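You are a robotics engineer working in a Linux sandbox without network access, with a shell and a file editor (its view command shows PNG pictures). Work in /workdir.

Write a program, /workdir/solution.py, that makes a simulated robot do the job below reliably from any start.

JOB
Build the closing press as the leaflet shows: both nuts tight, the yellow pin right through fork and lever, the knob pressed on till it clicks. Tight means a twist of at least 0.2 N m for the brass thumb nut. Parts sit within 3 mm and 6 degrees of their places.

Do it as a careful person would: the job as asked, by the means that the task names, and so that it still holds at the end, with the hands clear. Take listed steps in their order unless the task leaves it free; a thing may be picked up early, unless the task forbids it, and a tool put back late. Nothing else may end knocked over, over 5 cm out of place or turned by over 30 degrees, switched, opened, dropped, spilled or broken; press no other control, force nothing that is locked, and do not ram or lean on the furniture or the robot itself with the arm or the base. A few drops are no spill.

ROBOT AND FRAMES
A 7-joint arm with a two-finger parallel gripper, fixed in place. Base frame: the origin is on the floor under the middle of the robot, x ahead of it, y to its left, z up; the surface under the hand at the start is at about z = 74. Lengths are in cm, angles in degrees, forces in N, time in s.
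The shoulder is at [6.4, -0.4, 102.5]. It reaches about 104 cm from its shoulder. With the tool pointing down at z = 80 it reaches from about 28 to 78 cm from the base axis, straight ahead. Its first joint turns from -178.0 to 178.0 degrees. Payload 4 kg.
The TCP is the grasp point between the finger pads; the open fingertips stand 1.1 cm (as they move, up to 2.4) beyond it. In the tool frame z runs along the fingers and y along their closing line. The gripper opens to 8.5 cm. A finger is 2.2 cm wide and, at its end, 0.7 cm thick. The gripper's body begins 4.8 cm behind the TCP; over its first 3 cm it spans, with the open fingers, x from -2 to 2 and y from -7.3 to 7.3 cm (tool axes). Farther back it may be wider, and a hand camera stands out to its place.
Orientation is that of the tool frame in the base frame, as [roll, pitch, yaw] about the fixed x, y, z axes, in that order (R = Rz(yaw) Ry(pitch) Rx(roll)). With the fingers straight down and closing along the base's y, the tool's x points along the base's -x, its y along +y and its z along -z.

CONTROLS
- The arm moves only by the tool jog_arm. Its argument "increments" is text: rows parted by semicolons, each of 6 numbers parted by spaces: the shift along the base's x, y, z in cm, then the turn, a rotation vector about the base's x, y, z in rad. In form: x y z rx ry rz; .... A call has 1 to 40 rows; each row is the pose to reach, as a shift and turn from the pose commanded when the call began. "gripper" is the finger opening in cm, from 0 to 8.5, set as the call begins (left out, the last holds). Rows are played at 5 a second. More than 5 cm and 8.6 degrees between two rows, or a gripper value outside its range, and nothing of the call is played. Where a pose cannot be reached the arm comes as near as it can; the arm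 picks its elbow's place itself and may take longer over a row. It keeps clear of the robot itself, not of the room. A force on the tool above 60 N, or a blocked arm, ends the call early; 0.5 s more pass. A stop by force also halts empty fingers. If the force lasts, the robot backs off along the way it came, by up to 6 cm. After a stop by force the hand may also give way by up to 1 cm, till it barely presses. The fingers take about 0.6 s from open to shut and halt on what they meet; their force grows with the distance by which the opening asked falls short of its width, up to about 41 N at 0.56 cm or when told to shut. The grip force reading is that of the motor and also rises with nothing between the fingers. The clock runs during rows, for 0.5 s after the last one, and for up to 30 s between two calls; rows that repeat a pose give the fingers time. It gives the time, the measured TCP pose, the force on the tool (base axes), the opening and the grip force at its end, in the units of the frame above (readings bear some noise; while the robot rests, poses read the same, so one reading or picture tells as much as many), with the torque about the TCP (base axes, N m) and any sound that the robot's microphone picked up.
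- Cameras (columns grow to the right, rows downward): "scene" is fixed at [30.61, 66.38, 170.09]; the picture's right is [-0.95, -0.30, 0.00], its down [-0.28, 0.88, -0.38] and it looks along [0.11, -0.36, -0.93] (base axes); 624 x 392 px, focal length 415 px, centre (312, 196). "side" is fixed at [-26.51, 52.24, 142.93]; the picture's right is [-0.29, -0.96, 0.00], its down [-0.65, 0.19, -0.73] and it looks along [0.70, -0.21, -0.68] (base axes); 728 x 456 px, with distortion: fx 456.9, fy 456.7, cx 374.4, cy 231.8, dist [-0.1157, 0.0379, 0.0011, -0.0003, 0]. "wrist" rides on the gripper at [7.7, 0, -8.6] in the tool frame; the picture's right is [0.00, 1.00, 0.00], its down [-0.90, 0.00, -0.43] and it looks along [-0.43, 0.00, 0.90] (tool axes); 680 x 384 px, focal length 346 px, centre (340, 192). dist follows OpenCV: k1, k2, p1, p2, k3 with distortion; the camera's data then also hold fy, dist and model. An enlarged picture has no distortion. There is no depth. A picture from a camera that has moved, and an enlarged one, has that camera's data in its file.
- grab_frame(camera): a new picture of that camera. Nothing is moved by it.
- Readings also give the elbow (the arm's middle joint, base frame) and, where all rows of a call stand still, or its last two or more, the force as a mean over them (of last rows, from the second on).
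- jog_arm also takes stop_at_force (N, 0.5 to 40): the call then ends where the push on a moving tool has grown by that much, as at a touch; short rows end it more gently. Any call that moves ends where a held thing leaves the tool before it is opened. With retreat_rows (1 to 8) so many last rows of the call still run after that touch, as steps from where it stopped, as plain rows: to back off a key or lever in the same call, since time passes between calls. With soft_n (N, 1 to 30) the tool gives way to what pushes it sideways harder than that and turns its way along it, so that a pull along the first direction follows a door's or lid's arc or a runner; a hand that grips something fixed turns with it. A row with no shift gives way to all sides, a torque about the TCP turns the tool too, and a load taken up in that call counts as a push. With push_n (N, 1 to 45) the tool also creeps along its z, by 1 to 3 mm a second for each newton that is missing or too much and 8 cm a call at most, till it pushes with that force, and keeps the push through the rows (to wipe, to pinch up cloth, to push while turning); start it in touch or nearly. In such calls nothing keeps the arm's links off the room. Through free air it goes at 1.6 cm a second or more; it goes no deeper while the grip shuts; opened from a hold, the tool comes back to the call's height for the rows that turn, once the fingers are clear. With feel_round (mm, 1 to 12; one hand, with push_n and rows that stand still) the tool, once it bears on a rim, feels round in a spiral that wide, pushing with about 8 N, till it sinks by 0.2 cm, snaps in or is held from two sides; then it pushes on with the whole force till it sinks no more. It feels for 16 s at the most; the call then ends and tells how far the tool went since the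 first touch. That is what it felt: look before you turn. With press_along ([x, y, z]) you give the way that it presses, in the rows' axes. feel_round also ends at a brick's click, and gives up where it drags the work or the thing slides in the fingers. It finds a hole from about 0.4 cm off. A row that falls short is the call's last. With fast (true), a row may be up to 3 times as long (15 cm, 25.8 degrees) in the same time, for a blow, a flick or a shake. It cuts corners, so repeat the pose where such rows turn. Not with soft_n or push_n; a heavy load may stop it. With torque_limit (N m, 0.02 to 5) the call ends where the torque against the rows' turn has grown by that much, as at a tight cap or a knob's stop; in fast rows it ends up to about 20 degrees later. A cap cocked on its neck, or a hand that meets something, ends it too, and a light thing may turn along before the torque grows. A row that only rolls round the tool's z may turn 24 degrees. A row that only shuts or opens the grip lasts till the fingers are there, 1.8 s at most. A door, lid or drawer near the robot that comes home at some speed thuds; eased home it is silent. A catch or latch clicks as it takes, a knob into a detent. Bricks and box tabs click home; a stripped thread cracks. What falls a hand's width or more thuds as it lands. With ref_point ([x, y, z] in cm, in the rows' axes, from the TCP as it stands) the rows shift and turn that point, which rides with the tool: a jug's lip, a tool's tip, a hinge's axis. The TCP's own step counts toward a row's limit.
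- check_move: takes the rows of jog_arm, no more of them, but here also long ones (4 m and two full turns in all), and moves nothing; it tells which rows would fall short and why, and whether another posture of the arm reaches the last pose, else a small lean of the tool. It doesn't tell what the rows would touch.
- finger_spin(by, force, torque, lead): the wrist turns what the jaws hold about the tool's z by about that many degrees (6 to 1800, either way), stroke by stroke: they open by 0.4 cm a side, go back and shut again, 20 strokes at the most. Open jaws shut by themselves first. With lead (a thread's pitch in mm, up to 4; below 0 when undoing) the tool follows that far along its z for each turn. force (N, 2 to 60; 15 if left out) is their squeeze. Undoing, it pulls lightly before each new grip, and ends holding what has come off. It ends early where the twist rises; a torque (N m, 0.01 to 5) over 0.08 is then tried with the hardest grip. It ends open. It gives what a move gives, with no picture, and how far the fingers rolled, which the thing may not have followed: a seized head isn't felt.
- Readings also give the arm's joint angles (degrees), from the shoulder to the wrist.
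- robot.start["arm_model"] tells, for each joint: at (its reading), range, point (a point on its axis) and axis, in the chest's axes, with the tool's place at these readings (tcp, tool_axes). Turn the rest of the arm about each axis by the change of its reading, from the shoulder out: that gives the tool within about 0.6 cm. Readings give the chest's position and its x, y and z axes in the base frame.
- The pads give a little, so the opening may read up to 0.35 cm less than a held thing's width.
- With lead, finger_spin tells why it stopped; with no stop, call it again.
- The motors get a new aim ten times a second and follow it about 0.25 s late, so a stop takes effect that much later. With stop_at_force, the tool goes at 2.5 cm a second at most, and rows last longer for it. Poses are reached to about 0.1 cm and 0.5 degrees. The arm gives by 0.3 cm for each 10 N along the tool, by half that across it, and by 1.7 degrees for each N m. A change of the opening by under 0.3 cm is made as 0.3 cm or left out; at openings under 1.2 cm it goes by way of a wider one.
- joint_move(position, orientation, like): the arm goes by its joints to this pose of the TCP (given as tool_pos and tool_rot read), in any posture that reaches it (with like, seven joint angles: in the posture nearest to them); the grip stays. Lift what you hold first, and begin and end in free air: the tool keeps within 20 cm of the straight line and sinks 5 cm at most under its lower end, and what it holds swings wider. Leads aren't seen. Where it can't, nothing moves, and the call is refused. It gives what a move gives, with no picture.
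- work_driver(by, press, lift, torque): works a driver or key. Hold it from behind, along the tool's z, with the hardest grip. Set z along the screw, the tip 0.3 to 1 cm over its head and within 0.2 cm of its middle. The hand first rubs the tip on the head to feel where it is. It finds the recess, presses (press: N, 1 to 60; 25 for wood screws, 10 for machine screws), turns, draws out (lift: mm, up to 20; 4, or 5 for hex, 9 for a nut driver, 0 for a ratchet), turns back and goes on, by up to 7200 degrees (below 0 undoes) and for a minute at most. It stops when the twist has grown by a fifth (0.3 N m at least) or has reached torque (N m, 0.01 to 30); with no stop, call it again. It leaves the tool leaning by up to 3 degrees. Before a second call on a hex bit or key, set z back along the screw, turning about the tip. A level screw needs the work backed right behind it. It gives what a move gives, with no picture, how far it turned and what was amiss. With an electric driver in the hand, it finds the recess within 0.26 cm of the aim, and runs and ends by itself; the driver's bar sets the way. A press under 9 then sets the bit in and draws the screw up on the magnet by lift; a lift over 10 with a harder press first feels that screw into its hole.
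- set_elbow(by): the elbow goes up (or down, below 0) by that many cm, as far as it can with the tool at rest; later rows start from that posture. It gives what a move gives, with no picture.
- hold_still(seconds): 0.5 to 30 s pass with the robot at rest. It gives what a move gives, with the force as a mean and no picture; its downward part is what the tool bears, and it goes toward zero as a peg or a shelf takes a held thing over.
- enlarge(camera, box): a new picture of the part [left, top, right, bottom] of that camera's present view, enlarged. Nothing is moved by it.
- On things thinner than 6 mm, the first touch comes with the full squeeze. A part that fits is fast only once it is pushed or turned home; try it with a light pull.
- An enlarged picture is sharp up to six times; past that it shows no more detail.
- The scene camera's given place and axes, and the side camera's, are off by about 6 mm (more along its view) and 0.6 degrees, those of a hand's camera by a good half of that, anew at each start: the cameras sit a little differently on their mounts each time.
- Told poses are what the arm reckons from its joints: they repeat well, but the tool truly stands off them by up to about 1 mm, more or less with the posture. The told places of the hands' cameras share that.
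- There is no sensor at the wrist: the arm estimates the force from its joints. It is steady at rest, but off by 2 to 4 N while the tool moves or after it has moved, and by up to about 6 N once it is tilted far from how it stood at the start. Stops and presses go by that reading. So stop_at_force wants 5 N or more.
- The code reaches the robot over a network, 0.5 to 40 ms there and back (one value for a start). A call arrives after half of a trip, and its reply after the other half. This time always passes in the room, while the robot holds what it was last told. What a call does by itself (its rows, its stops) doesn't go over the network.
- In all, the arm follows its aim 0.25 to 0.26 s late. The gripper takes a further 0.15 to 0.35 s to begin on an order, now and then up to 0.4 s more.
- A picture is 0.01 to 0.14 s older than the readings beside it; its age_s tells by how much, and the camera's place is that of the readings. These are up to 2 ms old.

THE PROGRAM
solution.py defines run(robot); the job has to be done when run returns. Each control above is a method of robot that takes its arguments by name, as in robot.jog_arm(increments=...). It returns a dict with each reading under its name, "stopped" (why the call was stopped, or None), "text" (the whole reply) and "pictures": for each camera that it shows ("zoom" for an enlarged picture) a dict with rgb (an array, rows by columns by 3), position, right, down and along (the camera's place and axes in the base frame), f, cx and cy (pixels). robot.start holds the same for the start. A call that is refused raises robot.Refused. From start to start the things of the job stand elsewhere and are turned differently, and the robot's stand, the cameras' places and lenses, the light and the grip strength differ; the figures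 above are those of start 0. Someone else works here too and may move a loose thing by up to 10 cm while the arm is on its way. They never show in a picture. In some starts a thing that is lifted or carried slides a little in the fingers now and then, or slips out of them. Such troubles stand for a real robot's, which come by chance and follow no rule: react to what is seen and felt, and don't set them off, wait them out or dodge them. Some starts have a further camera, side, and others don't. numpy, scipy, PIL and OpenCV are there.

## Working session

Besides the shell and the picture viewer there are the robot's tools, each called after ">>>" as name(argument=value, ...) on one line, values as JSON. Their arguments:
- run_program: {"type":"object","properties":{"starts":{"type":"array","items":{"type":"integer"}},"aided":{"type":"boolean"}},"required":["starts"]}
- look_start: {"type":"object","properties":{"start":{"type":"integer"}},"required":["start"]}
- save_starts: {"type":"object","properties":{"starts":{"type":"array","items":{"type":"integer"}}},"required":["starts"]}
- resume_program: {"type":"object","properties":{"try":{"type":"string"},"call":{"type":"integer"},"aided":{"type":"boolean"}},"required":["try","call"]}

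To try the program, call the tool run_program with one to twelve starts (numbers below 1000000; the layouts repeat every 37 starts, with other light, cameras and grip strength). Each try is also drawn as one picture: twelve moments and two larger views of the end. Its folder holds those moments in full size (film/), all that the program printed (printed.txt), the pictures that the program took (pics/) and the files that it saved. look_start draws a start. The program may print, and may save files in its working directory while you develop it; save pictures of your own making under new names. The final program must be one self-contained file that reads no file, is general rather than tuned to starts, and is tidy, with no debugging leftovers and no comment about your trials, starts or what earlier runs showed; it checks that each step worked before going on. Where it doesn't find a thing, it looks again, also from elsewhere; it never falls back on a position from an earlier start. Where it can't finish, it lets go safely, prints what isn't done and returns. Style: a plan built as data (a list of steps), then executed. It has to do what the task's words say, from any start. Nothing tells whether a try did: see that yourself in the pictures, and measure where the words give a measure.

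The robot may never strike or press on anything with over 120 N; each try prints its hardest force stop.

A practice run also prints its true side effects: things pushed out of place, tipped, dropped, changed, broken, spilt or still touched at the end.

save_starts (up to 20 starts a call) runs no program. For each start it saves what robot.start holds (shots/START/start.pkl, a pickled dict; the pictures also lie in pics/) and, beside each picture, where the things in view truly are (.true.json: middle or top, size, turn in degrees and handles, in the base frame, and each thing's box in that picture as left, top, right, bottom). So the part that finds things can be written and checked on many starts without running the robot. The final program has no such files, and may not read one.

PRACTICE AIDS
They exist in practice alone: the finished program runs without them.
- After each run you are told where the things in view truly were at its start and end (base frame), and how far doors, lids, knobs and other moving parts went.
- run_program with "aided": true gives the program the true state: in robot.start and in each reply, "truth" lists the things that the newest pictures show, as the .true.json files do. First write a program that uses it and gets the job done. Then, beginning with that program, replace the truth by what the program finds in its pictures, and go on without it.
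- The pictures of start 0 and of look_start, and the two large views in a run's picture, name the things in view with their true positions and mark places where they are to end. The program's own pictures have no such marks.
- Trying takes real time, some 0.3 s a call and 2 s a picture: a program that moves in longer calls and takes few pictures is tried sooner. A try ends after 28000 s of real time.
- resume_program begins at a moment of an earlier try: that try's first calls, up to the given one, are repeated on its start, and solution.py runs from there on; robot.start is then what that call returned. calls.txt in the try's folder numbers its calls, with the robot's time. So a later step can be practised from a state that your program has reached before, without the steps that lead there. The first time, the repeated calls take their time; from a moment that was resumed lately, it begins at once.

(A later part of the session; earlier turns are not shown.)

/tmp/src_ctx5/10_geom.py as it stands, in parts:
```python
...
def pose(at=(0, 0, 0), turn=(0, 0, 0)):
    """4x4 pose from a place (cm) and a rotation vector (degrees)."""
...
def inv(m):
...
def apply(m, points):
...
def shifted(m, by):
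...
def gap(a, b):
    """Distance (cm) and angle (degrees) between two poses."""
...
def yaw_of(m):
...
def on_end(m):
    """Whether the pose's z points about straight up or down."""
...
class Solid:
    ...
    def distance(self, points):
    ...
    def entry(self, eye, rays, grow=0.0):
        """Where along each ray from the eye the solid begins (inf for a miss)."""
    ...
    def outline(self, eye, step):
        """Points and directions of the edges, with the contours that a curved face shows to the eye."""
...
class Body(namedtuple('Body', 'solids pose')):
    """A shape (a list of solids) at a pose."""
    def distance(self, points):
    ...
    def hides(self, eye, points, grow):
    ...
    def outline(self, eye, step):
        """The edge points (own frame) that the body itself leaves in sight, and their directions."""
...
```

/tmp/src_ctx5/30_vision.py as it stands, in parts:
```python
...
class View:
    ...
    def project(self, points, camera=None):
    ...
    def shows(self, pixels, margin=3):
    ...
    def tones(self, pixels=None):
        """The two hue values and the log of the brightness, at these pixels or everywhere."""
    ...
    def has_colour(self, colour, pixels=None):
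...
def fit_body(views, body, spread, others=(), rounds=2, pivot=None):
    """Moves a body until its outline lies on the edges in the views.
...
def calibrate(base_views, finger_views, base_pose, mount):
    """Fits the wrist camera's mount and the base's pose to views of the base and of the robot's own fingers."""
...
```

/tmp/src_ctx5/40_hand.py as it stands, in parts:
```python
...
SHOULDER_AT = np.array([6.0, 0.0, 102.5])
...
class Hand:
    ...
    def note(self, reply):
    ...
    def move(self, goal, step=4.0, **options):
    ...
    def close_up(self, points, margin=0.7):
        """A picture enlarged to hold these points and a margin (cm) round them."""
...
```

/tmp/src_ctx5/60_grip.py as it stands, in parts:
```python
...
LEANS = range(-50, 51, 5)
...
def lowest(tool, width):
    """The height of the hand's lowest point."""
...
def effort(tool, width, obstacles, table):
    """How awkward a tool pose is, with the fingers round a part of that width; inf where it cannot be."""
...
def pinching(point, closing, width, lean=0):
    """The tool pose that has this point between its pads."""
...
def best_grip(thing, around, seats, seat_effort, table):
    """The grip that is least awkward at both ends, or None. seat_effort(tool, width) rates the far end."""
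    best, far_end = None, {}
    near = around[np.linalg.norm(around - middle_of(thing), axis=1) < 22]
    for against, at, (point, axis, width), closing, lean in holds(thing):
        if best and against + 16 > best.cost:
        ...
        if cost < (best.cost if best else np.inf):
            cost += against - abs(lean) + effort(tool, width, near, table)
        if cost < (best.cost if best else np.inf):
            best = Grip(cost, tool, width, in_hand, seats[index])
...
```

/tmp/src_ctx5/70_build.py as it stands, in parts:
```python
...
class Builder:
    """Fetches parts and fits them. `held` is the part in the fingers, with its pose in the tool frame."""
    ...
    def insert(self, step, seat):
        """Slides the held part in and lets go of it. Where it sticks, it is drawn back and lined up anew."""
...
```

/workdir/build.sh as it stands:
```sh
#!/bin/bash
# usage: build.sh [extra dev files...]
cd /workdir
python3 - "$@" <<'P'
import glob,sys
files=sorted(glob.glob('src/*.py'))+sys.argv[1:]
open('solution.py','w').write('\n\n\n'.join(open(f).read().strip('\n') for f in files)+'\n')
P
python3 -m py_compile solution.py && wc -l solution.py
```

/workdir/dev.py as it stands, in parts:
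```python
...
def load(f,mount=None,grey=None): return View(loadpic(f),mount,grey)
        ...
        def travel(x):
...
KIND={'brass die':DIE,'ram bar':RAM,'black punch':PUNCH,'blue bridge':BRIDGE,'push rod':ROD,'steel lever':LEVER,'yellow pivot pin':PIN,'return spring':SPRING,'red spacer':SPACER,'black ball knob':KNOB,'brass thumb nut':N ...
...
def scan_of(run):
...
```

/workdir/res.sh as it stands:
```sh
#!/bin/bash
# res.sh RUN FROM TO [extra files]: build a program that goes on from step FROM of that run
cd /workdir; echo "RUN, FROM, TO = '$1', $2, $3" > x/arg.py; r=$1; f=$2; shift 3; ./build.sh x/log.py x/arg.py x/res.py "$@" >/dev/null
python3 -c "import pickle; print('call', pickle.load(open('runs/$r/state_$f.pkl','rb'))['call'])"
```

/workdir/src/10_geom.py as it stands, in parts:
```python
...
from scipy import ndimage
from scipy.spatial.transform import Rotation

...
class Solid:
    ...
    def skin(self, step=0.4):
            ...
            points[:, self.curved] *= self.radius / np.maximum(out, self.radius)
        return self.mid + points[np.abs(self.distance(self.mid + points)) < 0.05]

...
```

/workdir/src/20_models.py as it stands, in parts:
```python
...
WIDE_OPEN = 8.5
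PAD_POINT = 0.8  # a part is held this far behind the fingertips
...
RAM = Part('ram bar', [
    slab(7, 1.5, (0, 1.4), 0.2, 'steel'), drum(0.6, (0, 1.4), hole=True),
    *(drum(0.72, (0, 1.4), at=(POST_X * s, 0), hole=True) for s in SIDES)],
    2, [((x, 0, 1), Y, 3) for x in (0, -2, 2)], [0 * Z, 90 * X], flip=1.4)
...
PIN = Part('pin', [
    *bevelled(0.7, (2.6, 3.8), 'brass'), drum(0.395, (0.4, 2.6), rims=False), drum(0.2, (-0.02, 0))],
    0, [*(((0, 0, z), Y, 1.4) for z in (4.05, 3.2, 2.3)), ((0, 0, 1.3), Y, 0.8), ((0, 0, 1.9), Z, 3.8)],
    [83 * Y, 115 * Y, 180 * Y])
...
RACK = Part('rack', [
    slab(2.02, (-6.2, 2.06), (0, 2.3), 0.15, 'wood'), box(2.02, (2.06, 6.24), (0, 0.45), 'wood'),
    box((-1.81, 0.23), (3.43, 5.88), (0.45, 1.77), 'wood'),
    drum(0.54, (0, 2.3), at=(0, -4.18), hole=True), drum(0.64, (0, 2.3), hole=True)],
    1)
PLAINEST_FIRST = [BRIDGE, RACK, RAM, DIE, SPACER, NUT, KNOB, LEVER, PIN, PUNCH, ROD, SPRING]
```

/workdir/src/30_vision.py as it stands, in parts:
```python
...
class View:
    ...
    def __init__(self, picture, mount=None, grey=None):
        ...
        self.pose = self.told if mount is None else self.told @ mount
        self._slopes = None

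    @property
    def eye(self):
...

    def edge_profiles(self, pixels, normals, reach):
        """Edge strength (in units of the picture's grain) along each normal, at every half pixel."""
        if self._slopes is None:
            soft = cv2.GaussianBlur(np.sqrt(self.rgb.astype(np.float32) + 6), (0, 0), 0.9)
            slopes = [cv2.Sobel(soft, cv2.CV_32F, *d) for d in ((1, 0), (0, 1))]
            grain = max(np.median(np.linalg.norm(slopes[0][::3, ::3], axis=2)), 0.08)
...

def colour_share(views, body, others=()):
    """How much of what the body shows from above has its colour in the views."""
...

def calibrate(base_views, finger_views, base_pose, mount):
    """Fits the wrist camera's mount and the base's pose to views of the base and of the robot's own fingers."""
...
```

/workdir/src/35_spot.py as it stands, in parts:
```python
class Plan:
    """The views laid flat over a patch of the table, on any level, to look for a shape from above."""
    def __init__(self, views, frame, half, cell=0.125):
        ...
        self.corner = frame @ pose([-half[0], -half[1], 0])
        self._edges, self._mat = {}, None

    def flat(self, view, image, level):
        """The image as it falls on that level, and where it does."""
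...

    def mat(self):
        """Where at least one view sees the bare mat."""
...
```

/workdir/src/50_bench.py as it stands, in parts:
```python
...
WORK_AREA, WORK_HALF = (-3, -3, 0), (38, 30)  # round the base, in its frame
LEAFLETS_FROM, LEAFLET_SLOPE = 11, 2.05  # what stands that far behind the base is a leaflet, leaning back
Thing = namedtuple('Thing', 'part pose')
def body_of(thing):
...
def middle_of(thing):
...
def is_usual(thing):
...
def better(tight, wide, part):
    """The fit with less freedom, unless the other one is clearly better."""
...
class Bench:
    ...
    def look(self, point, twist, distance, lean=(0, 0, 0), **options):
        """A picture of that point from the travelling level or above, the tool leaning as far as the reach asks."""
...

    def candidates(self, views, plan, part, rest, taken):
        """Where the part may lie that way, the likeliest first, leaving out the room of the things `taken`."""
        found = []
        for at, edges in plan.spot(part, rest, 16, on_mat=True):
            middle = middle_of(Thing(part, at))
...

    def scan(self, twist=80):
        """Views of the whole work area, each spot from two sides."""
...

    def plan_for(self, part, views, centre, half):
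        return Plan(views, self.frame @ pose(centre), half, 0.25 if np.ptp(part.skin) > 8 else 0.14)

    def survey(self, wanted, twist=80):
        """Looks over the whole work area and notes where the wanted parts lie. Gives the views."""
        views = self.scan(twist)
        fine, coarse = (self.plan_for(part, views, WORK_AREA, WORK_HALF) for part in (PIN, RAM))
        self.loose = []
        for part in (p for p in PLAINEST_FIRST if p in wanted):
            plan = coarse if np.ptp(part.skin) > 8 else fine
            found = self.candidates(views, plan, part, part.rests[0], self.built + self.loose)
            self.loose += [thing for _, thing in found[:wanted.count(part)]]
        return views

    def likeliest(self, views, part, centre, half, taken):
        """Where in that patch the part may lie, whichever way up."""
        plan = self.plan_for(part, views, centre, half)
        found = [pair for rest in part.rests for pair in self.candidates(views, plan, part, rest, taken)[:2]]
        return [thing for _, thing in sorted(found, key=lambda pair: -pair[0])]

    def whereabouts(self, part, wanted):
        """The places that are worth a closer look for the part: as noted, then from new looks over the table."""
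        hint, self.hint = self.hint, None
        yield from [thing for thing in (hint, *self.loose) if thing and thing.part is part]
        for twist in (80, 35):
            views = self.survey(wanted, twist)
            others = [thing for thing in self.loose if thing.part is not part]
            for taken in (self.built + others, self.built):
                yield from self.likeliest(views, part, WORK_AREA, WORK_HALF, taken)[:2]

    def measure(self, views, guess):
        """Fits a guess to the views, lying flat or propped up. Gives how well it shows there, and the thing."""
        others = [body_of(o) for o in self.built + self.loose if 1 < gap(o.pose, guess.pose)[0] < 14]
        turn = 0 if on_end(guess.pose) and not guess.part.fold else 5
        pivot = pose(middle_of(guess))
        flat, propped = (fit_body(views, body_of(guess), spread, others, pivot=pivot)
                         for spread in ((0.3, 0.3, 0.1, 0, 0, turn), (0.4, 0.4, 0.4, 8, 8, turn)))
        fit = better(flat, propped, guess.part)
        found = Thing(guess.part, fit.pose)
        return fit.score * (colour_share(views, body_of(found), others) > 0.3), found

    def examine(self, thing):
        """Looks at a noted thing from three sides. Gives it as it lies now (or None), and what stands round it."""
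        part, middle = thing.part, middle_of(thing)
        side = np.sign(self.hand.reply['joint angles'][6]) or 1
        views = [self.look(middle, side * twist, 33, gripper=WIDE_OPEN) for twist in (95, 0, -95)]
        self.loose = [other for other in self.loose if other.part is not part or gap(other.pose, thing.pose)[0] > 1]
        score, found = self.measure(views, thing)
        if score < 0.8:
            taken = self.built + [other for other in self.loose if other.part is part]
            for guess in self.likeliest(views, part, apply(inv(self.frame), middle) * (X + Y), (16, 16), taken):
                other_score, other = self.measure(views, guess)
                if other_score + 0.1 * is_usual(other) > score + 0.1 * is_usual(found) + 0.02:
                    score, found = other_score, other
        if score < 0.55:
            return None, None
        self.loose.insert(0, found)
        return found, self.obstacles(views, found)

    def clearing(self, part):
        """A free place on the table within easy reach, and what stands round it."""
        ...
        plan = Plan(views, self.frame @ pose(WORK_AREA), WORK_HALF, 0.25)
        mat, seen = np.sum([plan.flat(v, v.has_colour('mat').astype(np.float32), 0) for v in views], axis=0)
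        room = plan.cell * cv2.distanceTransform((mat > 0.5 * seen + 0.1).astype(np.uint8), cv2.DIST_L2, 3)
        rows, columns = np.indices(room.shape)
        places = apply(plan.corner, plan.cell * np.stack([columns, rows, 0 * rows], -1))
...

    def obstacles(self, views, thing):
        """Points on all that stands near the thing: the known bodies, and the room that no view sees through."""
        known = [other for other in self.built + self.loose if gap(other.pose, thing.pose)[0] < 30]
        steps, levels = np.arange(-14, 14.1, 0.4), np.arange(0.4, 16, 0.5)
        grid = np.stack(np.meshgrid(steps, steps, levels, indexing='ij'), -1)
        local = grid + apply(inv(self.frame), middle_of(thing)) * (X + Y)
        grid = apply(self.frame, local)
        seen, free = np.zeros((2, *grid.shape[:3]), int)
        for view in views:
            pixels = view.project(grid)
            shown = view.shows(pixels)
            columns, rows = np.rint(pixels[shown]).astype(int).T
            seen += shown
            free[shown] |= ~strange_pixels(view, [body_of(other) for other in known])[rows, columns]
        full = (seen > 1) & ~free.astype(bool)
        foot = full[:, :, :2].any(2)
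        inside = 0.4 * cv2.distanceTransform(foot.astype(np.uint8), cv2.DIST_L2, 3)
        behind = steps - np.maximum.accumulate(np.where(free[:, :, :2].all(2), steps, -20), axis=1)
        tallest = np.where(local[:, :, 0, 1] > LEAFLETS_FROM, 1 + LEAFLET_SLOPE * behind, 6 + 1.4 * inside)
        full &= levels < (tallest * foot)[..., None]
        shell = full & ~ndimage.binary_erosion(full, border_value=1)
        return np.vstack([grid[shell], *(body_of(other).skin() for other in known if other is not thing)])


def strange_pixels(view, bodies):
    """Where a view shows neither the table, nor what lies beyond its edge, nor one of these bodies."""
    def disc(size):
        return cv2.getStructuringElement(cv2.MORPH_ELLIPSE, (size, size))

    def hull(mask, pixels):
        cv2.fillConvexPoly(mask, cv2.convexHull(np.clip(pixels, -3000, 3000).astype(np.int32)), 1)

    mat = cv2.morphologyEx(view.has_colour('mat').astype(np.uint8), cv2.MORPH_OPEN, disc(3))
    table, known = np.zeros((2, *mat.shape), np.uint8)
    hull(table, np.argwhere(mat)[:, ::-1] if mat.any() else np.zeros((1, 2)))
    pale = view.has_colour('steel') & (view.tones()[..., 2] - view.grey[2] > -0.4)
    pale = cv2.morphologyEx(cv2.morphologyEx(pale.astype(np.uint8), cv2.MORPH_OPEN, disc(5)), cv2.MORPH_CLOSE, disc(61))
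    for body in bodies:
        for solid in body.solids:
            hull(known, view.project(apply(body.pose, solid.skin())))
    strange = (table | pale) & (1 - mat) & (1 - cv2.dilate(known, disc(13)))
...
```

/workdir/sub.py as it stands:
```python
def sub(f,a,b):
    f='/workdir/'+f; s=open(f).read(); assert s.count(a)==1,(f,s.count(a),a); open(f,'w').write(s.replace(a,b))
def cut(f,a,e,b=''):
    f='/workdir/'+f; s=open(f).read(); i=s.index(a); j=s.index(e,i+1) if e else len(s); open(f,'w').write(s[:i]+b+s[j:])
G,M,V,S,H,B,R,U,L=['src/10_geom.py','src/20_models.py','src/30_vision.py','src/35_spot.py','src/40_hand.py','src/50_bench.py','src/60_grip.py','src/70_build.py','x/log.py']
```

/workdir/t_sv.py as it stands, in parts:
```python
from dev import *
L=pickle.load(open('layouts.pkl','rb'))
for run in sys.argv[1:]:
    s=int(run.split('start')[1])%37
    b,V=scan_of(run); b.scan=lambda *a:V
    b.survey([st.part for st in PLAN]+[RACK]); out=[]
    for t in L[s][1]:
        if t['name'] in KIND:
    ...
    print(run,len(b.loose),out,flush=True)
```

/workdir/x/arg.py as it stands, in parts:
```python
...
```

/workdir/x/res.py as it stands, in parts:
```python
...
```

View /workdir/v/a.png

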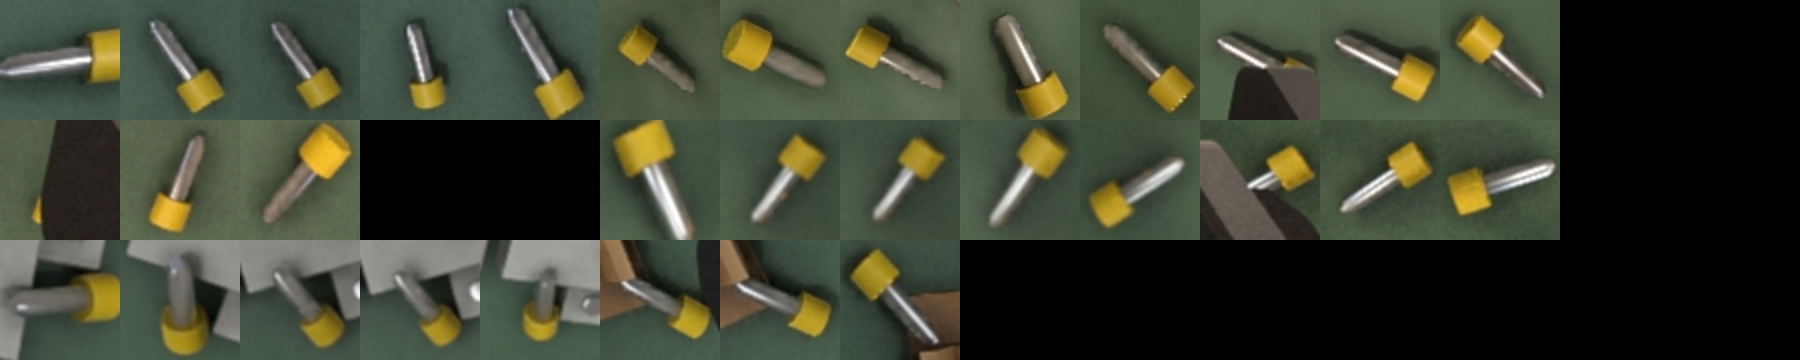

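```bash
cd /workdir && python3 - <<'E'
from sub import *
cut(V,'def colour_share(','def calibrate(','''def top_side(body):
    """The points that the body shows from above, by their colour."""
    skin, back = body.skin(), inv(body.pose)
    low, high = skin.min(0), skin.max(0)
    spots = low + np.random.default_rng(0).random((500, 3)) * (high - low) * (X + Y)
    eye = apply(back, (low + high) / 2 + 500 * Z)
    rays = apply(back, spots) - eye
    depths = np.array([s.entry(eye, rays, 0.02 if s.hole else -0.04) for s in body.solids])
    for index, solid in enumerate(body.solids):
        on = (depths.argmin(0) == index) & np.isfinite(depths[index])
        if solid.colour and on.any():
            yield solid.colour, apply(body.pose, eye + rays[on] * depths[index, on, None])


def colour_share(views, body, others=()):
    """How much of the body's top side has its colour in the views."""
    hits = []
    for (colour, points), view in itertools.product(top_side(body), views):
        seen = view.shows(view.project(points))
        for other in others:
            seen &= ~other.hides(view.eye, points, 0.03)
        if seen.any():
            hits.append(view.has_colour(colour, view.project(points[seen])))
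    return float(np.concatenate(hits).mean()) if hits else 0.0


''')
sub(V,'''        self._slopes = None

''','''        self._slopes, self._masks = None, {}

''')
sub(V,'''    def edge_profiles(''','''    def mask(self, colour):
        if colour not in self._masks:
            self._masks[colour] = self.has_colour(colour).astype(np.uint8)
        return self._masks[colour]

    def edge_profiles(''')
cut(S,'        self._edges, self._mat','    def flat','''        self._maps = {}

''')
cut(S,'    def mat(self):',None,'''    def layer(self, kind, level):
        """The mean over the views of a colour's mask or, for 'edges', of the edges' doubled angles (cosine, sine)."""
        if (kind, level) not in self._maps:
            total, count = 0, 0.25
            for view in self.views:
                if kind == 'edges':
                    image, seen = self.flat(view, view.soft(), level)
                    gx, gy = (cv2.Sobel(image, cv2.CV_32F, *d) for d in ((1, 0), (0, 1)))
                    image = np.array([np.einsum('ijk,ijk->ij', *pair) for pair in ((gx - gy, gx + gy), (2 * gx, gy))])
                    image /= np.hypot(*image) + 2.5
                else:
                    image, seen = self.flat(view, view.mask(kind)[..., None].astype(np.float32), level)
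                total, count = total + seen * image.reshape(-1, *seen.shape), count + seen
            self._maps[kind, level] = [cv2.GaussianBlur(m, (0, 0), 0.8) for m in total / count]
        return self._maps[kind, level]

    def agreement(self, kind, points, weights):
        """For each cell, the weighted sum over a layer at these points round it."""
        half = int(np.abs(points[:, :2]).max() / self.cell) + 2
        columns, rows = np.rint(points[:, :2] / self.cell).astype(int).T + half
        levels, total = np.round(points[:, 2] * 2) / 2, 0
        for level in np.unique(levels):
            on = levels == level
            if on.mean() > 0.15:
                for found, wanted in zip(self.layer(kind, level), weights):
                    kernel = np.zeros((2 * half + 1, 2 * half + 1), np.float32)
                    np.add.at(kernel, (rows[on], columns[on]), wanted[on])
                    total = total + cv2.filter2D(found, -1, kernel, borderType=cv2.BORDER_CONSTANT)
        return total

    def spot(self, part, rest, most):
        """The poses at which the part, lying that way, best meets edges and, once the light is known, its colours."""
        body = Body(part.solids, rest)
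        points, tangents = body.outline(apply(rest, part.middle) + 30 * Z, 0.15)
        points, tangents = apply(rest, points), tangents @ rest[:3, :3].T
        points, tangents = (a[np.abs(tangents[:, 2]) < 0.5] for a in (points, tangents))
        radius = np.linalg.norm(points[:, :2], axis=1).max()
        fold = part.fold if on_end(rest) else 1
        patches = [] if self.views[0].grey is None else list(top_side(body))
        area = sum(len(patch) for _, patch in patches)
        scores, best_yaw = np.zeros((2, *self.size[::-1]), np.float32)
        for yaw in np.arange(0, 360 / fold, max(4, 14 / radius)) if fold else [0]:
            turn = pose(turn=yaw * Z)
            doubled = 2 * np.arctan2(*apply(turn, tangents)[:, 1::-1].T) + np.pi
            score = self.agreement('edges', apply(turn, points), np.array([np.cos(doubled), np.sin(doubled)]))
            if patches:
                score *= 0.3 + sum(self.agreement(colour, apply(turn, patch), np.ones((1, len(patch))))
                                   for colour, patch in patches) / area
            best_yaw[score > scores] = yaw
            scores = np.maximum(scores, score)
        scores /= len(points)
        if patches:
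            scores *= np.minimum(cv2.blur(self.layer('mat', 0)[0], (int((2 * radius + 3) / self.cell),) * 2) / 0.25, 1)
        rows, columns = np.nonzero((scores == cv2.dilate(scores, np.ones((15, 15)))) & (scores > 0.1))
        peaks = sorted(zip(rows, columns), key=lambda at: -scores[at])[:most]
        return [(self.corner @ pose([c * self.cell, r * self.cell, 0], best_yaw[r, c] * Z) @ rest, scores[r, c])
                for r, c in peaks]
''')
sub(V,'''            soft = cv2.GaussianBlur(np.sqrt(self.rgb.astype(np.float32) + 6), (0, 0), 0.9)
            slopes = [cv2.Sobel(soft, cv2.CV_32F, *d) for d in ((1, 0), (0, 1))]''','''            slopes = [cv2.Sobel(self.soft(), cv2.CV_32F, *d) for d in ((1, 0), (0, 1))]''')
sub(V,'''    def edge_profiles(''','''    def soft(self):
        return cv2.GaussianBlur(np.sqrt(self.rgb.astype(np.float32) + 6), (0, 0), 0.9)

    def edge_profiles(''')
sub(B,"plan.spot(part, rest, 16, on_mat=True)","plan.spot(part, rest, 16)")
E
cat > t_sp2.py <<'E'
from dev import *
import time
L=pickle.load(open('layouts.pkl','rb'))
for run in sys.argv[2:]:
  s=int(run.split('start')[1])%37
  b,V=scan_of(run); b.loose=[]; plan=b.plan_for(PIN,V,WORK_AREA,WORK_HALF)
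  for name in sys.argv[1].split(','):
    part=KIND[name]; out=[]
    for at,e in plan.spot(part,part.rests[0],5):
        m=middle_of(Thing(part,at)); t=min(L[s][1],key=lambda t:np.linalg.norm((m-t['centre'])[:2])); d=np.linalg.norm((m-t['centre'])[:2])
        if e<0.2: continue
        W=[v for v in V if v.shows(v.project(m),15)]
        f=fit_body(W,Body(part.solids,at),(0.3,0.3,0.1,0,0,5*bool(part.fold or not on_end(at))),[body_of(b.built[0])],pivot=pose(m))
        out.append(f"{'**' if t['name']==name and d<1 else ''}{t['name'].split()[-1] if d<4 else apply(inv(b.frame),m)[:2].round()} {e:.2f}/{f.score:.2f}")
    print(run,'; '.join(out))
E
time python3 t_sp2.py 'return spring,yellow pivot pin,push rod' 029_start{1,2,4,5,6,9,17,18}
```

```text
029_start1 **spring 0.49/0.91; **spring 0.35/0.77; [-14.  17.] 0.33/0.53; [17. 22.] 0.31/0.28; [-31.  -2.] 0.27/0.45
029_start1 **pin 0.45/0.80; die 0.42/0.67
029_start1 **rod 0.92/0.93; [-22. -28.] 0.50/0.57; spring 0.34/0.70; [-17.  15.] 0.33/0.45; spacer 0.32/0.31
029_start2 **spring 0.57/0.95; **spring 0.48/0.92; [-19.  21.] 0.43/0.45; [-26. -20.] 0.30/0.61; punch 0.27/0.58
029_start2 **pin 0.46/0.83; die 0.36/0.46; nut 0.24/0.44; nut 0.23/0.42
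029_start2 **rod 0.74/0.89; [-26. -20.] 0.41/0.51; [-23. -11.] 0.37/0.43; lever 0.36/0.49; spring 0.35/0.78
029_start4 [-18.  18.] 0.43/0.45; **spring 0.39/0.92; [-28. -10.] 0.32/0.30; **spring 0.31/0.89; [12. 18.] 0.28/0.44
029_start4 die 0.42/0.50; **pin 0.29/0.68; nut 0.20/0.34
029_start4 **rod 0.73/0.81; [-22.  18.] 0.35/0.41; [-21.  20.] 0.31/0.52; [-29. -11.] 0.30/0.39; [-37.  -3.] 0.29/0.40
029_start5 **spring 0.51/0.91; **spring 0.42/0.83; [-15.  16.] 0.34/0.51; [-31.  -2.] 0.29/0.43; [-24. -10.] 0.27/0.27
029_start5 die 0.39/0.58; nut 0.33/0.40; nut 0.31/0.43; **pin 0.25/0.64
029_start5 **rod 0.72/0.79; [-18.  14.] 0.34/0.38; [-18.  16.] 0.31/0.41; [-24. -10.] 0.31/0.45; [-37.  -3.] 0.30/0.37
029_start6 **spring 0.50/0.87; **spring 0.50/0.85; [-16.  23.] 0.47/0.40; [-24. -14.] 0.43/0.43; [-9. 22.] 0.28/0.51
029_start6 **pin 0.49/0.64; die 0.48/0.48; die 0.30/0.35; nut 0.21/0.28
029_start6 **rod 0.88/0.84; [-21. -28.] 0.48/0.49; [-20.  22.] 0.37/0.41; [ -2. -26.] 0.35/0.29; [-19.  22.] 0.35/0.32
029_start9 **spring 0.44/0.84; **spring 0.43/0.88; [-25.  18.] 0.40/0.39; [-18.  18.] 0.30/0.45; [-28.  17.] 0.26/0.24
029_start9 **pin 0.41/0.74; die 0.32/0.44; nut 0.26/0.33; nut 0.23/0.39; [-33.   8.] 0.22/0.36
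029_start9 **rod 0.47/0.69; [-37.  -3.] 0.34/0.38; [-27.  18.] 0.34/0.35; spring 0.29/0.69; [-29.  17.] 0.26/0.36
029_start17 **spring 0.52/0.91; [-17.  17.] 0.46/0.45; **spring 0.40/0.92; punch 0.35/0.57; [14. 17.] 0.32/0.40
029_start17 die 0.39/0.43; **pin 0.34/0.62; pin 0.23/0.46
029_start17 **rod 0.90/0.94; [-20.  17.] 0.36/0.38; [-20.  18.] 0.29/0.34; spring 0.29/0.67; [13. 17.] 0.29/0.55
029_start18 **spring 0.53/0.88; **spring 0.49/0.91; [-24. -13.] 0.38/0.44; bar 0.33/0.26; [-31.  -2.] 0.26/0.45
029_start18 **pin 0.45/0.78; die 0.36/0.47
029_start18 **rod 0.77/0.85; [-21. -17.] 0.34/0.56; spring 0.32/0.69; [-25. -14.] 0.30/0.38; [-15.  18.] 0.30/0.36
real	0m33.848s
user	0m37.079s
sys	0m0.583s
```

```bash
cd /workdir && cat > x/drag.py <<'E'
def run(robot):
    b = Builder(_Robot(robot)); _restore(b, RUN, FROM); hand = b.hand
    th = next(t for t in b.bench.loose if t.part is RAM)
    th, around = b.bench.examine(th)
    note('ram in base', apply(inv(b.bench.frame), middle_of(th)), yaw_of(inv(b.bench.frame) @ th.pose), 'gap', body_of(b.bench.built[0]).distance(body_of(th).skin()).min())
    top = apply(th.pose, (1.8, 0, 1.4)); way = -b.bench.frame[:3, 1]
    tool = pinching(top + (PAD_POINT + 1.5) * Z, b.bench.frame[:3, 1], 0)
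    hand.travel(tool, gripper=0.0)
    for force in (8, 20):
        hand.move(shifted(hand.aim, -2 * Z), step=0.2, stop_at_force=6)
        hand.move(shifted(hand.aim, -force / 22 * Z), step=0.2)
        for k in range(3):
            hand.move(shifted(hand.aim, 0.6 * way), step=0.15)
            hand.close_up(body_of(th).skin()); note([t['centre'] for t in _S['truth'] if t['name'] == 'ram bar'])
        hand.move(shifted(hand.aim, 2 * Z)); hand.move(tool)
E
./res.sh 029_start17 3 4 x/drag.py
```

```text
call 159
```

>>> resume_program(try="029_start17", call=159, aided=true)

```text
start 17: the program ran to its end; ended at 348 s after 29 calls; force stops 0; side effects: none; picture: runs/030_start17/film.png
truly, at the start (base frame, cm): brass die middle [49.0, 44.6, 75.1], turned 70.0 degrees; ram bar middle [31.4, 37.9, 74.7], turned 135.0 degrees; black punch middle [52.1, 23.9, 75.9], turned -154.0 degrees; blue bridge middle [34.3, 20.8, 76.5], turned 47.0 degrees; push rod middle [46.1, 18.0, 75.9], turned 112.0 degrees; steel lever middle [14.3, 38.0, 75.4], turned 55.0 degrees; yellow pivot pin middle [40.2, 35.5, 75.5], turned -27.0 degrees; return spring middle [29.6, 63.8, 76.2], turned -128.0 degrees; red spacer middle [35.2, 58.2, 75.0], turned -43.0 degrees; return spring middle [43.5, 46.4, 76.2], turned -24.0 degrees; red spacer middle [22.3, 60.9, 75.0], turned -53.0 degrees; black ball knob middle [24.4, 36.3, 75.3], turned 149.0 degrees; brass thumb nut middle [22.1, 50.1, 74.7], turned -94.0 degrees; brass thumb nut middle [30.7, 54.3, 74.7], turned -44.0 degrees; grey outlet spout middle [10.4, 66.7, 78.3], turned -45.0 degrees; red catch cup middle [2.5, 59.0, 76.4], turned -45.0 degrees
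truly, at the end (base frame, cm): brass die middle [35.7, 43.5, 75.9], turned 135.0 degrees; ram bar middle [29.0, 35.6, 74.7], turned 131.0 degrees; black punch middle [52.1, 23.9, 75.9], turned -154.0 degrees; blue bridge middle [34.3, 20.8, 76.5], turned 47.0 degrees; push rod middle [46.1, 18.0, 75.9], turned 112.0 degrees; steel lever middle [14.3, 38.0, 75.4], turned 55.0 degrees; yellow pivot pin middle [40.2, 35.5, 75.5], turned -27.0 degrees; return spring middle [31.8, 47.4, 77.8], turned -143.0 degrees; red spacer middle [35.2, 58.2, 75.0], turned -43.0 degrees; return spring middle [39.6, 39.6, 77.8], turned -24.0 degrees; red spacer middle [22.3, 60.9, 75.0], turned -53.0 degrees; black ball knob middle [24.4, 36.3, 75.3], turned 149.0 degrees; brass thumb nut middle [22.1, 50.1, 74.7], turned -94.0 degrees; brass thumb nut middle [30.7, 54.3, 74.7], turned -44.0 degrees; pin rack middle [50.6, 32.9, 75.1], turned -45.0 degrees; leaflet middle [54.4, 62.1, 87.3], turned -46.0 degrees
```

```bash
cd /workdir && cut -c1-170 runs/030_start17/log.txt
```

```text
 fit0 measure ram bar score 0.88 n949 d[-0.06  0.08  0.07] r[0.  0.  0.2] truth-fit [-0.03 -0.   -0.11] tilt 0 yaw 135.0
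 fit1 measure ram bar score 0.89 n947 d[-0.06  0.09  0.11] r[-1.1  0.9  0.2] truth-fit [-0.03 -0.01 -0.15] tilt 0 yaw 135.0
ram in base [ 0.9  -6.99  0.77] 0.166 gap 0.956
  #169 t331  <module><_run_code {'stop_at_force': 6} p[32.68, 36.61, 77.77] F[-1.1, 1.7, 1.1] w0.0 q3=-19 q7=62 stopped in row 11: touch 
  #170 t332  <module><_run_code  p[32.67, 36.61, 77.77] F[-2.3, -0.1, 8.6] w0.0 q3=-19 q7=62  
  #171 t334  <module><_run_code  p[32.47, 36.43, 77.78] F[1.2, 4.1, 7.8] w0.0 q3=-19 q7=62  
[[31.2, 37.7, 74.7]]
  #173 t335  <module><_run_code  p[32.01, 36.01, 77.76] F[0.4, 4.2, 6.1] w0.0 q3=-19 q7=62  
[[30.8, 37.3, 74.7]]
  #175 t336  <module><_run_code  p[31.65, 35.63, 77.77] F[1.8, 5.6, 8.2] w0.0 q3=-19 q7=61  
[[30.5, 37.0, 74.7]]
  #177 t337  <module><_run_code  p[31.41, 35.34, 79.42] F[-1.3, 3.4, -0.5] w0.0 q3=-20 q7=62  
  #178 t338  <module><_run_code  p[32.7, 36.64, 79.33] F[-1.1, 2.3, 0.1] w0.0 q3=-20 q7=63  
  #179 t341  <module><_run_code {'stop_at_force': 6} p[32.67, 36.6, 77.77] F[-1.5, 2.1, 2.4] w0.0 q3=-19 q7=62 stopped in row 11: touch 
  #180 t342  <module><_run_code  p[32.67, 36.6, 77.76] F[-4.1, -2.2, 20.5] w0.0 q3=-19 q7=62  
  #181 t344  <module><_run_code  p[32.64, 36.57, 77.77] F[1.9, 3.5, 17.0] w0.0 q3=-19 q7=61  
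[[30.3, 36.9, 74.7]]
  #183 t345  <module><_run_code  p[32.14, 36.18, 77.77] F[1.5, 4.2, 16.8] w0.0 q3=-19 q7=61  
[[29.8, 36.4, 74.7]]
  #185 t346  <module><_run_code  p[31.83, 35.85, 77.75] F[3.5, 8.1, 15.4] w0.0 q3=-19 q7=61  
[[29.6, 36.2, 74.7]]
  #187 t347  <module><_run_code  p[31.41, 35.31, 78.79] F[-2.3, 2.7, -0.7] w0.0 q3=-20 q7=62  
  #188 t348  <module><_run_code  p[32.69, 36.65, 79.32] F[-2.0, 1.4, -1.1] w0.0 q3=-21 q7=63  
```

```bash
cd /workdir && ls runs | tr '\n' ' ' | cut -c1-900; echo; grep -l "thud\|slipped" runs/*/log.txt | while read f; do echo $f; grep -B3 "thud\|slipped" $f | cut -c1-230 | tail -5; done; grep -h "check_hold" runs/029_*/log.txt | grep -o "check_hold [a-z ]*score.*" | awk -F'[][]' '{split($2,a," "); m=0; for(i in a){v=a[i]<0?-a[i]:a[i]; if(v>m)m=v}; if(m>0.25) print}' | cut -c1-150 | head
```

```text
003_start3 004_start3 005_start3 006_start3 007_start3 008_start10 009_start10 010_start13 010_start16 010_start3 011_start0 011_start13 011_start16 011_start20 011_start23 011_start33 011_start7 011_start8 012_start3 013_start3 014_start3 015_start3 016_start3 016_start7 017_start0 017_start7 018_start0 018_start7 019_start7 020_start0 021_start0 022_start7 023_start7 024_start7 025_start7 026_start7 027_start7 028_start7 029_start1 029_start17 029_start18 029_start2 029_start4 029_start5 029_start6 029_start9 030_start17 

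runs/015_start3/log.txt
  #52 t94  grip<take<fetch<do_step {'gripper': 0.0} p[60.76, 21.65, 77.35] F[0.7, -0.4, 1.3] w3.0 q3=-2 q7=132  
  #53 t95  take<fetch<do_step  p[60.76, 21.64, 78.89] F[1.7, 0.7, -2.7] w3.0 q3=-2 q7=132  
 fit3 check_hold die score 0.95 n497 d[-0.04  0.06 -0.07] r[-0.1 -0.6 -0.3] truth-fit [ 0.05 -0.03  0.05] tilt 0 yaw -20.0
  #55 t98  travel<line_up<slide_in<do_step  p[57.92, 19.87, 97.13] F[1.4, 0.4, 0.3] w0.0 q3=2 q7=116 stopped in row 8: the held thing left the tool; the commanded pose is now the measured one {'heard': 'thud', 'stopped in row 8': 
runs/029_start1/log.txt
  #224 t380  take<fetch<do  p[28.33, 31.53, 78.27] F[-2.0, -1.1, -5.3] w4.41 q3=19 q7=-148  
 fit25 check_hold die score 0.79 n468 d[-0.01 -0.   -0.01] r[-0.1 -0.4  0.2] inhand err [ 0.11  0.04 -0.02] at [-0.59  0.03  1.9 ] tilt 0
 fit26 check_hold die score 0.93 n425 d[-0.19  0.    0.26] r[0.1 6.2 0.4] inhand err [ 0.23  0.03 -0.37] at [-0.59  0.03  1.9 ] tilt 0
  #226 t382  travel<line_up<insert<do  p[30.39, 33.48, 96.99] F[-1.1, -0.6, -0.7] w2.56 q3=17 q7=-123 stopped in row 6: the held thing left the tool; the commanded pose is now the measured one {'heard': 'thud'}
TROUBLE the part slipped out of the fingers
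check_hold die score 0.93 n425 d[-0.19  0.    0.26] r[0.1 6.2 0.4] inhand err [ 0.23  0.03 -0.37] at [-0.59  0.03  1.9 ] tilt 0
```

```bash
cd /workdir
python3 - <<'E'
from sub import *
cut(B,'    def candidates(','    def scan(','''    def measure(self, views, guess):
        """Fits a guess to the views, lying flat or propped up. Gives how well it shows there, and the thing."""
        others = [body_of(o) for o in self.built + self.loose if 1 < gap(o.pose, guess.pose)[0] < 14]
        views = [view for view in views if view.shows(view.project(middle_of(guess)), -20)]
        turn = 0 if on_end(guess.pose) and not guess.part.fold else 5
        pivot = pose(middle_of(guess))
        flat, propped = (fit_body(views, body_of(guess), spread, others, pivot=pivot)
                         for spread in ((0.3, 0.3, 0.1, 0, 0, turn), (0.4, 0.4, 0.4, 8, 8, turn)))
        fit = better(flat, propped, guess.part)
        found = Thing(guess.part, fit.pose)
        return fit.score * (colour_share(views, body_of(found), others) > 0.3), found

    def candidates(self, plan, part, rests, taken, most):
        """Where the part may lie in these ways, the likeliest first, leaving out the room of the things `taken`."""
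        def is_free(guess):
            column = middle_of(guess) + np.arange(-2, 3)[:, None] * Z
            return all(body_of(other).distance(column).min() > 0.3 for other in taken)

        found = []
        for rest in rests:
            guesses = [(Thing(part, at), merit) for at, merit in plan.spot(part, rest, 12) if merit > 0.18]
            for guess, merit in [pair for pair in guesses if is_free(pair[0])][:most]:
                score, thing = self.measure(plan.views, guess)
                if score > 0.5:
                    found.append((score + 0.3 * merit + 0.08 * is_usual(thing), thing))
        return [thing for _, thing in sorted(found, key=lambda pair: -pair[0])]

''')
cut(B,'    def plan_for(','    def clearing(','''    def survey(self, wanted, twist=80):
        """Looks over the whole work area and notes where the wanted parts and the rack lie. Gives the views."""
        views = self.scan(twist)
        fine, coarse = (Plan(views, self.frame @ pose(WORK_AREA), WORK_HALF, cell) for cell in (0.14, 0.25))
        self.loose = []
        for part in PLAINEST_FIRST:
            count = [RACK, *wanted].count(part)
            if count:
                plan = coarse if np.ptp(part.skin) > 8 else fine
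                self.loose += self.candidates(plan, part, part.rests[:1], self.built + self.loose, count + 2)[:count]
        return views

    def likeliest(self, views, part, centre, half, taken):
        """Where in that patch the part may lie, whichever way up."""
        plan = Plan(views, self.frame @ pose(centre), half, 0.25 if np.ptp(part.skin) > 8 else 0.14)
        return self.candidates(plan, part, part.rests, taken, 3)

    def whereabouts(self, part, wanted):
        """The places that are worth a closer look for the part: as noted, then from new looks over the table."""
        hint, self.hint = self.hint, None
        yield from [thing for thing in (hint, *self.loose) if thing and thing.part is part]
        for twist in (80, 35):
            views = self.survey(wanted, twist)
            others = [thing for thing in self.loose if thing.part is not part]
            for taken in (self.built + others, self.built):
                yield from self.likeliest(views, part, WORK_AREA, WORK_HALF, taken)[:2]

    def examine(self, thing):
        """Looks at a noted thing from three sides. Gives it as it lies now (or None), and what stands round it."""
        part, middle = thing.part, middle_of(thing)
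        side = np.sign(self.hand.reply['joint angles'][6]) or 1
        views = [self.look(middle, side * twist, 33, gripper=WIDE_OPEN) for twist in (95, 0, -95)]
        self.loose = [other for other in self.loose if other.part is not part or gap(other.pose, thing.pose)[0] > 1]
        score, found = self.measure(views, thing)
        if score < 0.8:
            taken = self.built + [other for other in self.loose if other.part is part]
            for guess in self.likeliest(views, part, apply(inv(self.frame), middle) * (X + Y), (16, 16), taken)[:1]:
                other_score, other = self.measure(views, guess)
                if other_score + 0.08 * is_usual(other) > score + 0.08 * is_usual(found) + 0.02:
                    score, found = other_score, other
        if score < 0.55:
            return None, None
        self.loose.insert(0, found)
        return found, self.obstacles(views, found)

''')
sub(B,"""        mat, seen = np.sum([plan.flat(v, v.has_colour('mat').astype(np.float32), 0) for v in views], axis=0)
        room = plan.cell * cv2.distanceTransform((mat > 0.5 * seen + 0.1).astype(np.uint8), cv2.DIST_L2, 3)
""","""        room = plan.cell * cv2.distanceTransform((plan.layer('mat', 0)[0] > 0.45).astype(np.uint8), cv2.DIST_L2, 3)
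""")
cut(B,'    def obstacles(',None,'''    def obstacles(self, views, thing):
        """Points on all that stands near the thing: the known bodies, and the room that no view sees through.

        Where the table ends, there are points below its level.
        """
        known = [other for other in self.built + self.loose if gap(other.pose, thing.pose)[0] < 30]
        steps, levels = np.arange(-14, 14.1, 0.4), np.arange(0.4, 16, 0.5)
        local = np.stack(np.meshgrid(steps, steps, levels, indexing='ij'), -1)
        local += apply(inv(self.frame), middle_of(thing)) * (X + Y)
        grid, behind = apply(self.frame, local), local[..., 1] > LEAFLETS_FROM
        seen, free, table = np.zeros((3, *grid.shape[:3]), int)
        for view in views:
            pixels = view.project(grid)
            shown = view.shows(pixels)
            columns, rows = np.rint(pixels[shown]).astype(int).T
            on_table, strange, pale = (mask[rows, columns] for mask in regions(view, map(body_of, known)))
            seen += shown
            table[shown] += on_table
            free[shown] += ~(strange | pale & behind[shown])
        full = (seen > 1) & (free == 0)
        foot = full[:, :, :2].any(2)
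        inside = 0.4 * cv2.distanceTransform(foot.astype(np.uint8), cv2.DIST_L2, 3)
        depth = steps - np.maximum.accumulate(np.where(free[:, :, :2].all(2), steps, -20), axis=1)
        full &= levels < (np.where(behind[:, :, 0], 1 + LEAFLET_SLOPE * depth, 6 + 1.4 * inside) * foot)[..., None]
        shell = full & ~ndimage.binary_erosion(full, border_value=1)
        void = grid[:, :, 0][table[:, :, 0] == 0] - Z
        loose = skin_of(other for other in known if other is not thing and other.part not in [t.part for t in []])
        return np.vstack([grid[shell], void, loose, shade_of(self.built)])


def skin_of(things):
    return np.vstack([apply(thing.pose, thing.part.skin) for thing in things])


def shade_of(press):
    """Points round the room under the press's upper parts, which the hand cannot enter from above."""
    frame, cell = press[0].pose, np.array([0.3, 0.3, 0.8])
    cells = np.rint(apply(inv(frame), skin_of(press)) / cell).astype(int)
    corner = cells.min(0)
    full = np.zeros(np.ptp(cells, axis=0) + 1, bool)
    full[tuple((cells[cells[:, 2] > 6] - corner).T)] = True
    full = np.logical_or.accumulate(full[..., ::-1], axis=2)[..., ::-1]
    return apply(frame, (np.argwhere(full & ~ndimage.binary_erosion(full)) + corner) * cell)


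def regions(view, bodies):
    """Masks of a view: the table, things on it other than these bodies, and pale things beyond it."""
    def disc(size):
        return cv2.getStructuringElement(cv2.MORPH_ELLIPSE, (size, size))

    def opened(mask, size):
        return cv2.morphologyEx(mask.astype(np.uint8), cv2.MORPH_OPEN, disc(size))

    def hull(mask, pixels):
        cv2.fillConvexPoly(mask, cv2.convexHull(np.clip(pixels, -3000, 3000).astype(np.int32)), 1)

    mat = opened(view.mask('mat'), 3)
    table, known = np.zeros((2, *mat.shape), np.uint8)
    hull(table, np.argwhere(mat)[:, ::-1] if mat.any() else np.zeros((1, 2)))
    for body in bodies:
        for solid in body.solids:
            hull(known, view.project(apply(body.pose, solid.skin())))
    unknown = (1 - mat) & (1 - cv2.dilate(known, disc(13)))
    pale = opened(view.mask('steel') & (view.tones()[..., 2] - view.grey[2] > -0.4), 5)
    pale = cv2.morphologyEx(pale, cv2.MORPH_CLOSE, disc(61))
    return [mask.astype(bool) for mask in (table, opened(table & unknown, 7), opened(pale & unknown, 7))]
''')
sub(B,"""        loose = skin_of(other for other in known if other is not thing and other.part not in [t.part for t in []])
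        return np.vstack([grid[shell], void, loose, shade_of(self.built)])""","""        bodies = skin_of(other for other in known if other is not thing)
        return np.vstack([grid[shell], void, bodies, shade_of(self.built)])""")
sub(B,"known = [other for other in self.built + self.loose if gap(other.pose, thing.pose)[0] < 30]","known = self.built + [other for other in self.loose if gap(other.pose, thing.pose)[0] < 30]")
sub(G,"        return self.mid + points[np.abs(self.distance(self.mid + points)) < 0.05]","        return self.mid + points[np.abs(self.distance(self.mid + points)) < 0.05]")
sub(G,"from scipy.spatial.transform","from scipy.spatial import KDTree\nfrom scipy.spatial.transform")

# grips
sub(R,"""    near = around[np.linalg.norm(around - middle_of(thing), axis=1) < 22]
""","""    near, own = around[np.linalg.norm(around - middle_of(thing), axis=1) < 22], skin_of([thing])
""")
sub(R,"""            cost += against - abs(lean) + effort(tool, width, near, table)
""","""            beside_pads = own[np.abs(apply(inv(tool), own)[:, 1]) > width / 2 + 0.2]
            cost += against - abs(lean) + effort(tool, width, np.vstack([near, beside_pads]), table)
""")
open('/workdir/'+R,'a').write('''

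def ease_of_lifting(thing, around, table):
    """The cost of the least awkward grip, wherever the thing is to go."""
    grip = best_grip(thing, around, [thing.pose], lambda tool, width: 0, table)
    return grip.cost if grip else np.inf


def best_drag(thing, around, table):
    """The tool pose with the shut fingers on the thing's top, and the shift that brings it into the open; or None."""
    skin, middle = skin_of([thing]), middle_of(thing)
    top = np.r_[middle[:2], skin[np.linalg.norm((skin - middle)[:, :2], axis=1) < 1, 2].max()]
    beside, everything = KDTree(around[around[:, 2] < top[2] + 0.3, :2]), KDTree(around[:, :2])

    def crowding(shift):
        return (0.6 - beside.query((skin + shift)[:, :2])[0]).clip(0).sum()

    def merit(shift):
        reach = np.linalg.norm((middle + shift - SHOULDER_AT)[:2])
        room = everything.query((skin + shift)[:, :2])[0].clip(0, 4)
        return room.min() + room.mean() - 0.2 * np.linalg.norm(shift) - 0.2 * max(abs(reach - 50) - 10, 0)

    shifts, limit = [], 1.1 * crowding(0) + 0.1
    for yaw in range(0, 360, 15):
        line = np.arange(0.5, 6.1, 0.5)[:, None] * pose(turn=yaw * Z)[:3, 0]
        shifts += list(itertools.takewhile(lambda shift: crowding(shift) <= limit, line))[3::2]
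    tools = [pinching(top, pose(turn=yaw * Z)[:3, 1], 0, lean) for yaw in range(0, 360, 30) for lean in LEANS[2:-2]]
    tools = [shifted(tool, (top[2] - lowest(tool, 0)) * Z) for tool in tools]
    tools = sorted(((effort(tool, 0, around, table), tool) for tool in tools), key=lambda pair: pair[0])[:30]
    for shift in sorted(shifts, key=merit, reverse=True)[:30]:
        for _, tool in tools:
            if all(effort(shifted(tool, share * shift), 0, around, table) < np.inf for share in (0, 1, 0.3, 0.65)):
                return tool, shift
    return None
''')
E
sed -i 's/ease_of_lifting/lifting_cost/' src/60_grip.py
python3 t_sv.py 029_start{1,2,4,5,6,9,17,18}
```

```text
029_start1 16 []
029_start2 16 []
029_start4 16 []
029_start5 16 []
029_start6 16 []
029_start9 16 []
029_start17 16 []
029_start18 15 [('yellow pivot pin', [51.9, 41.9, 74.9], None)]
```

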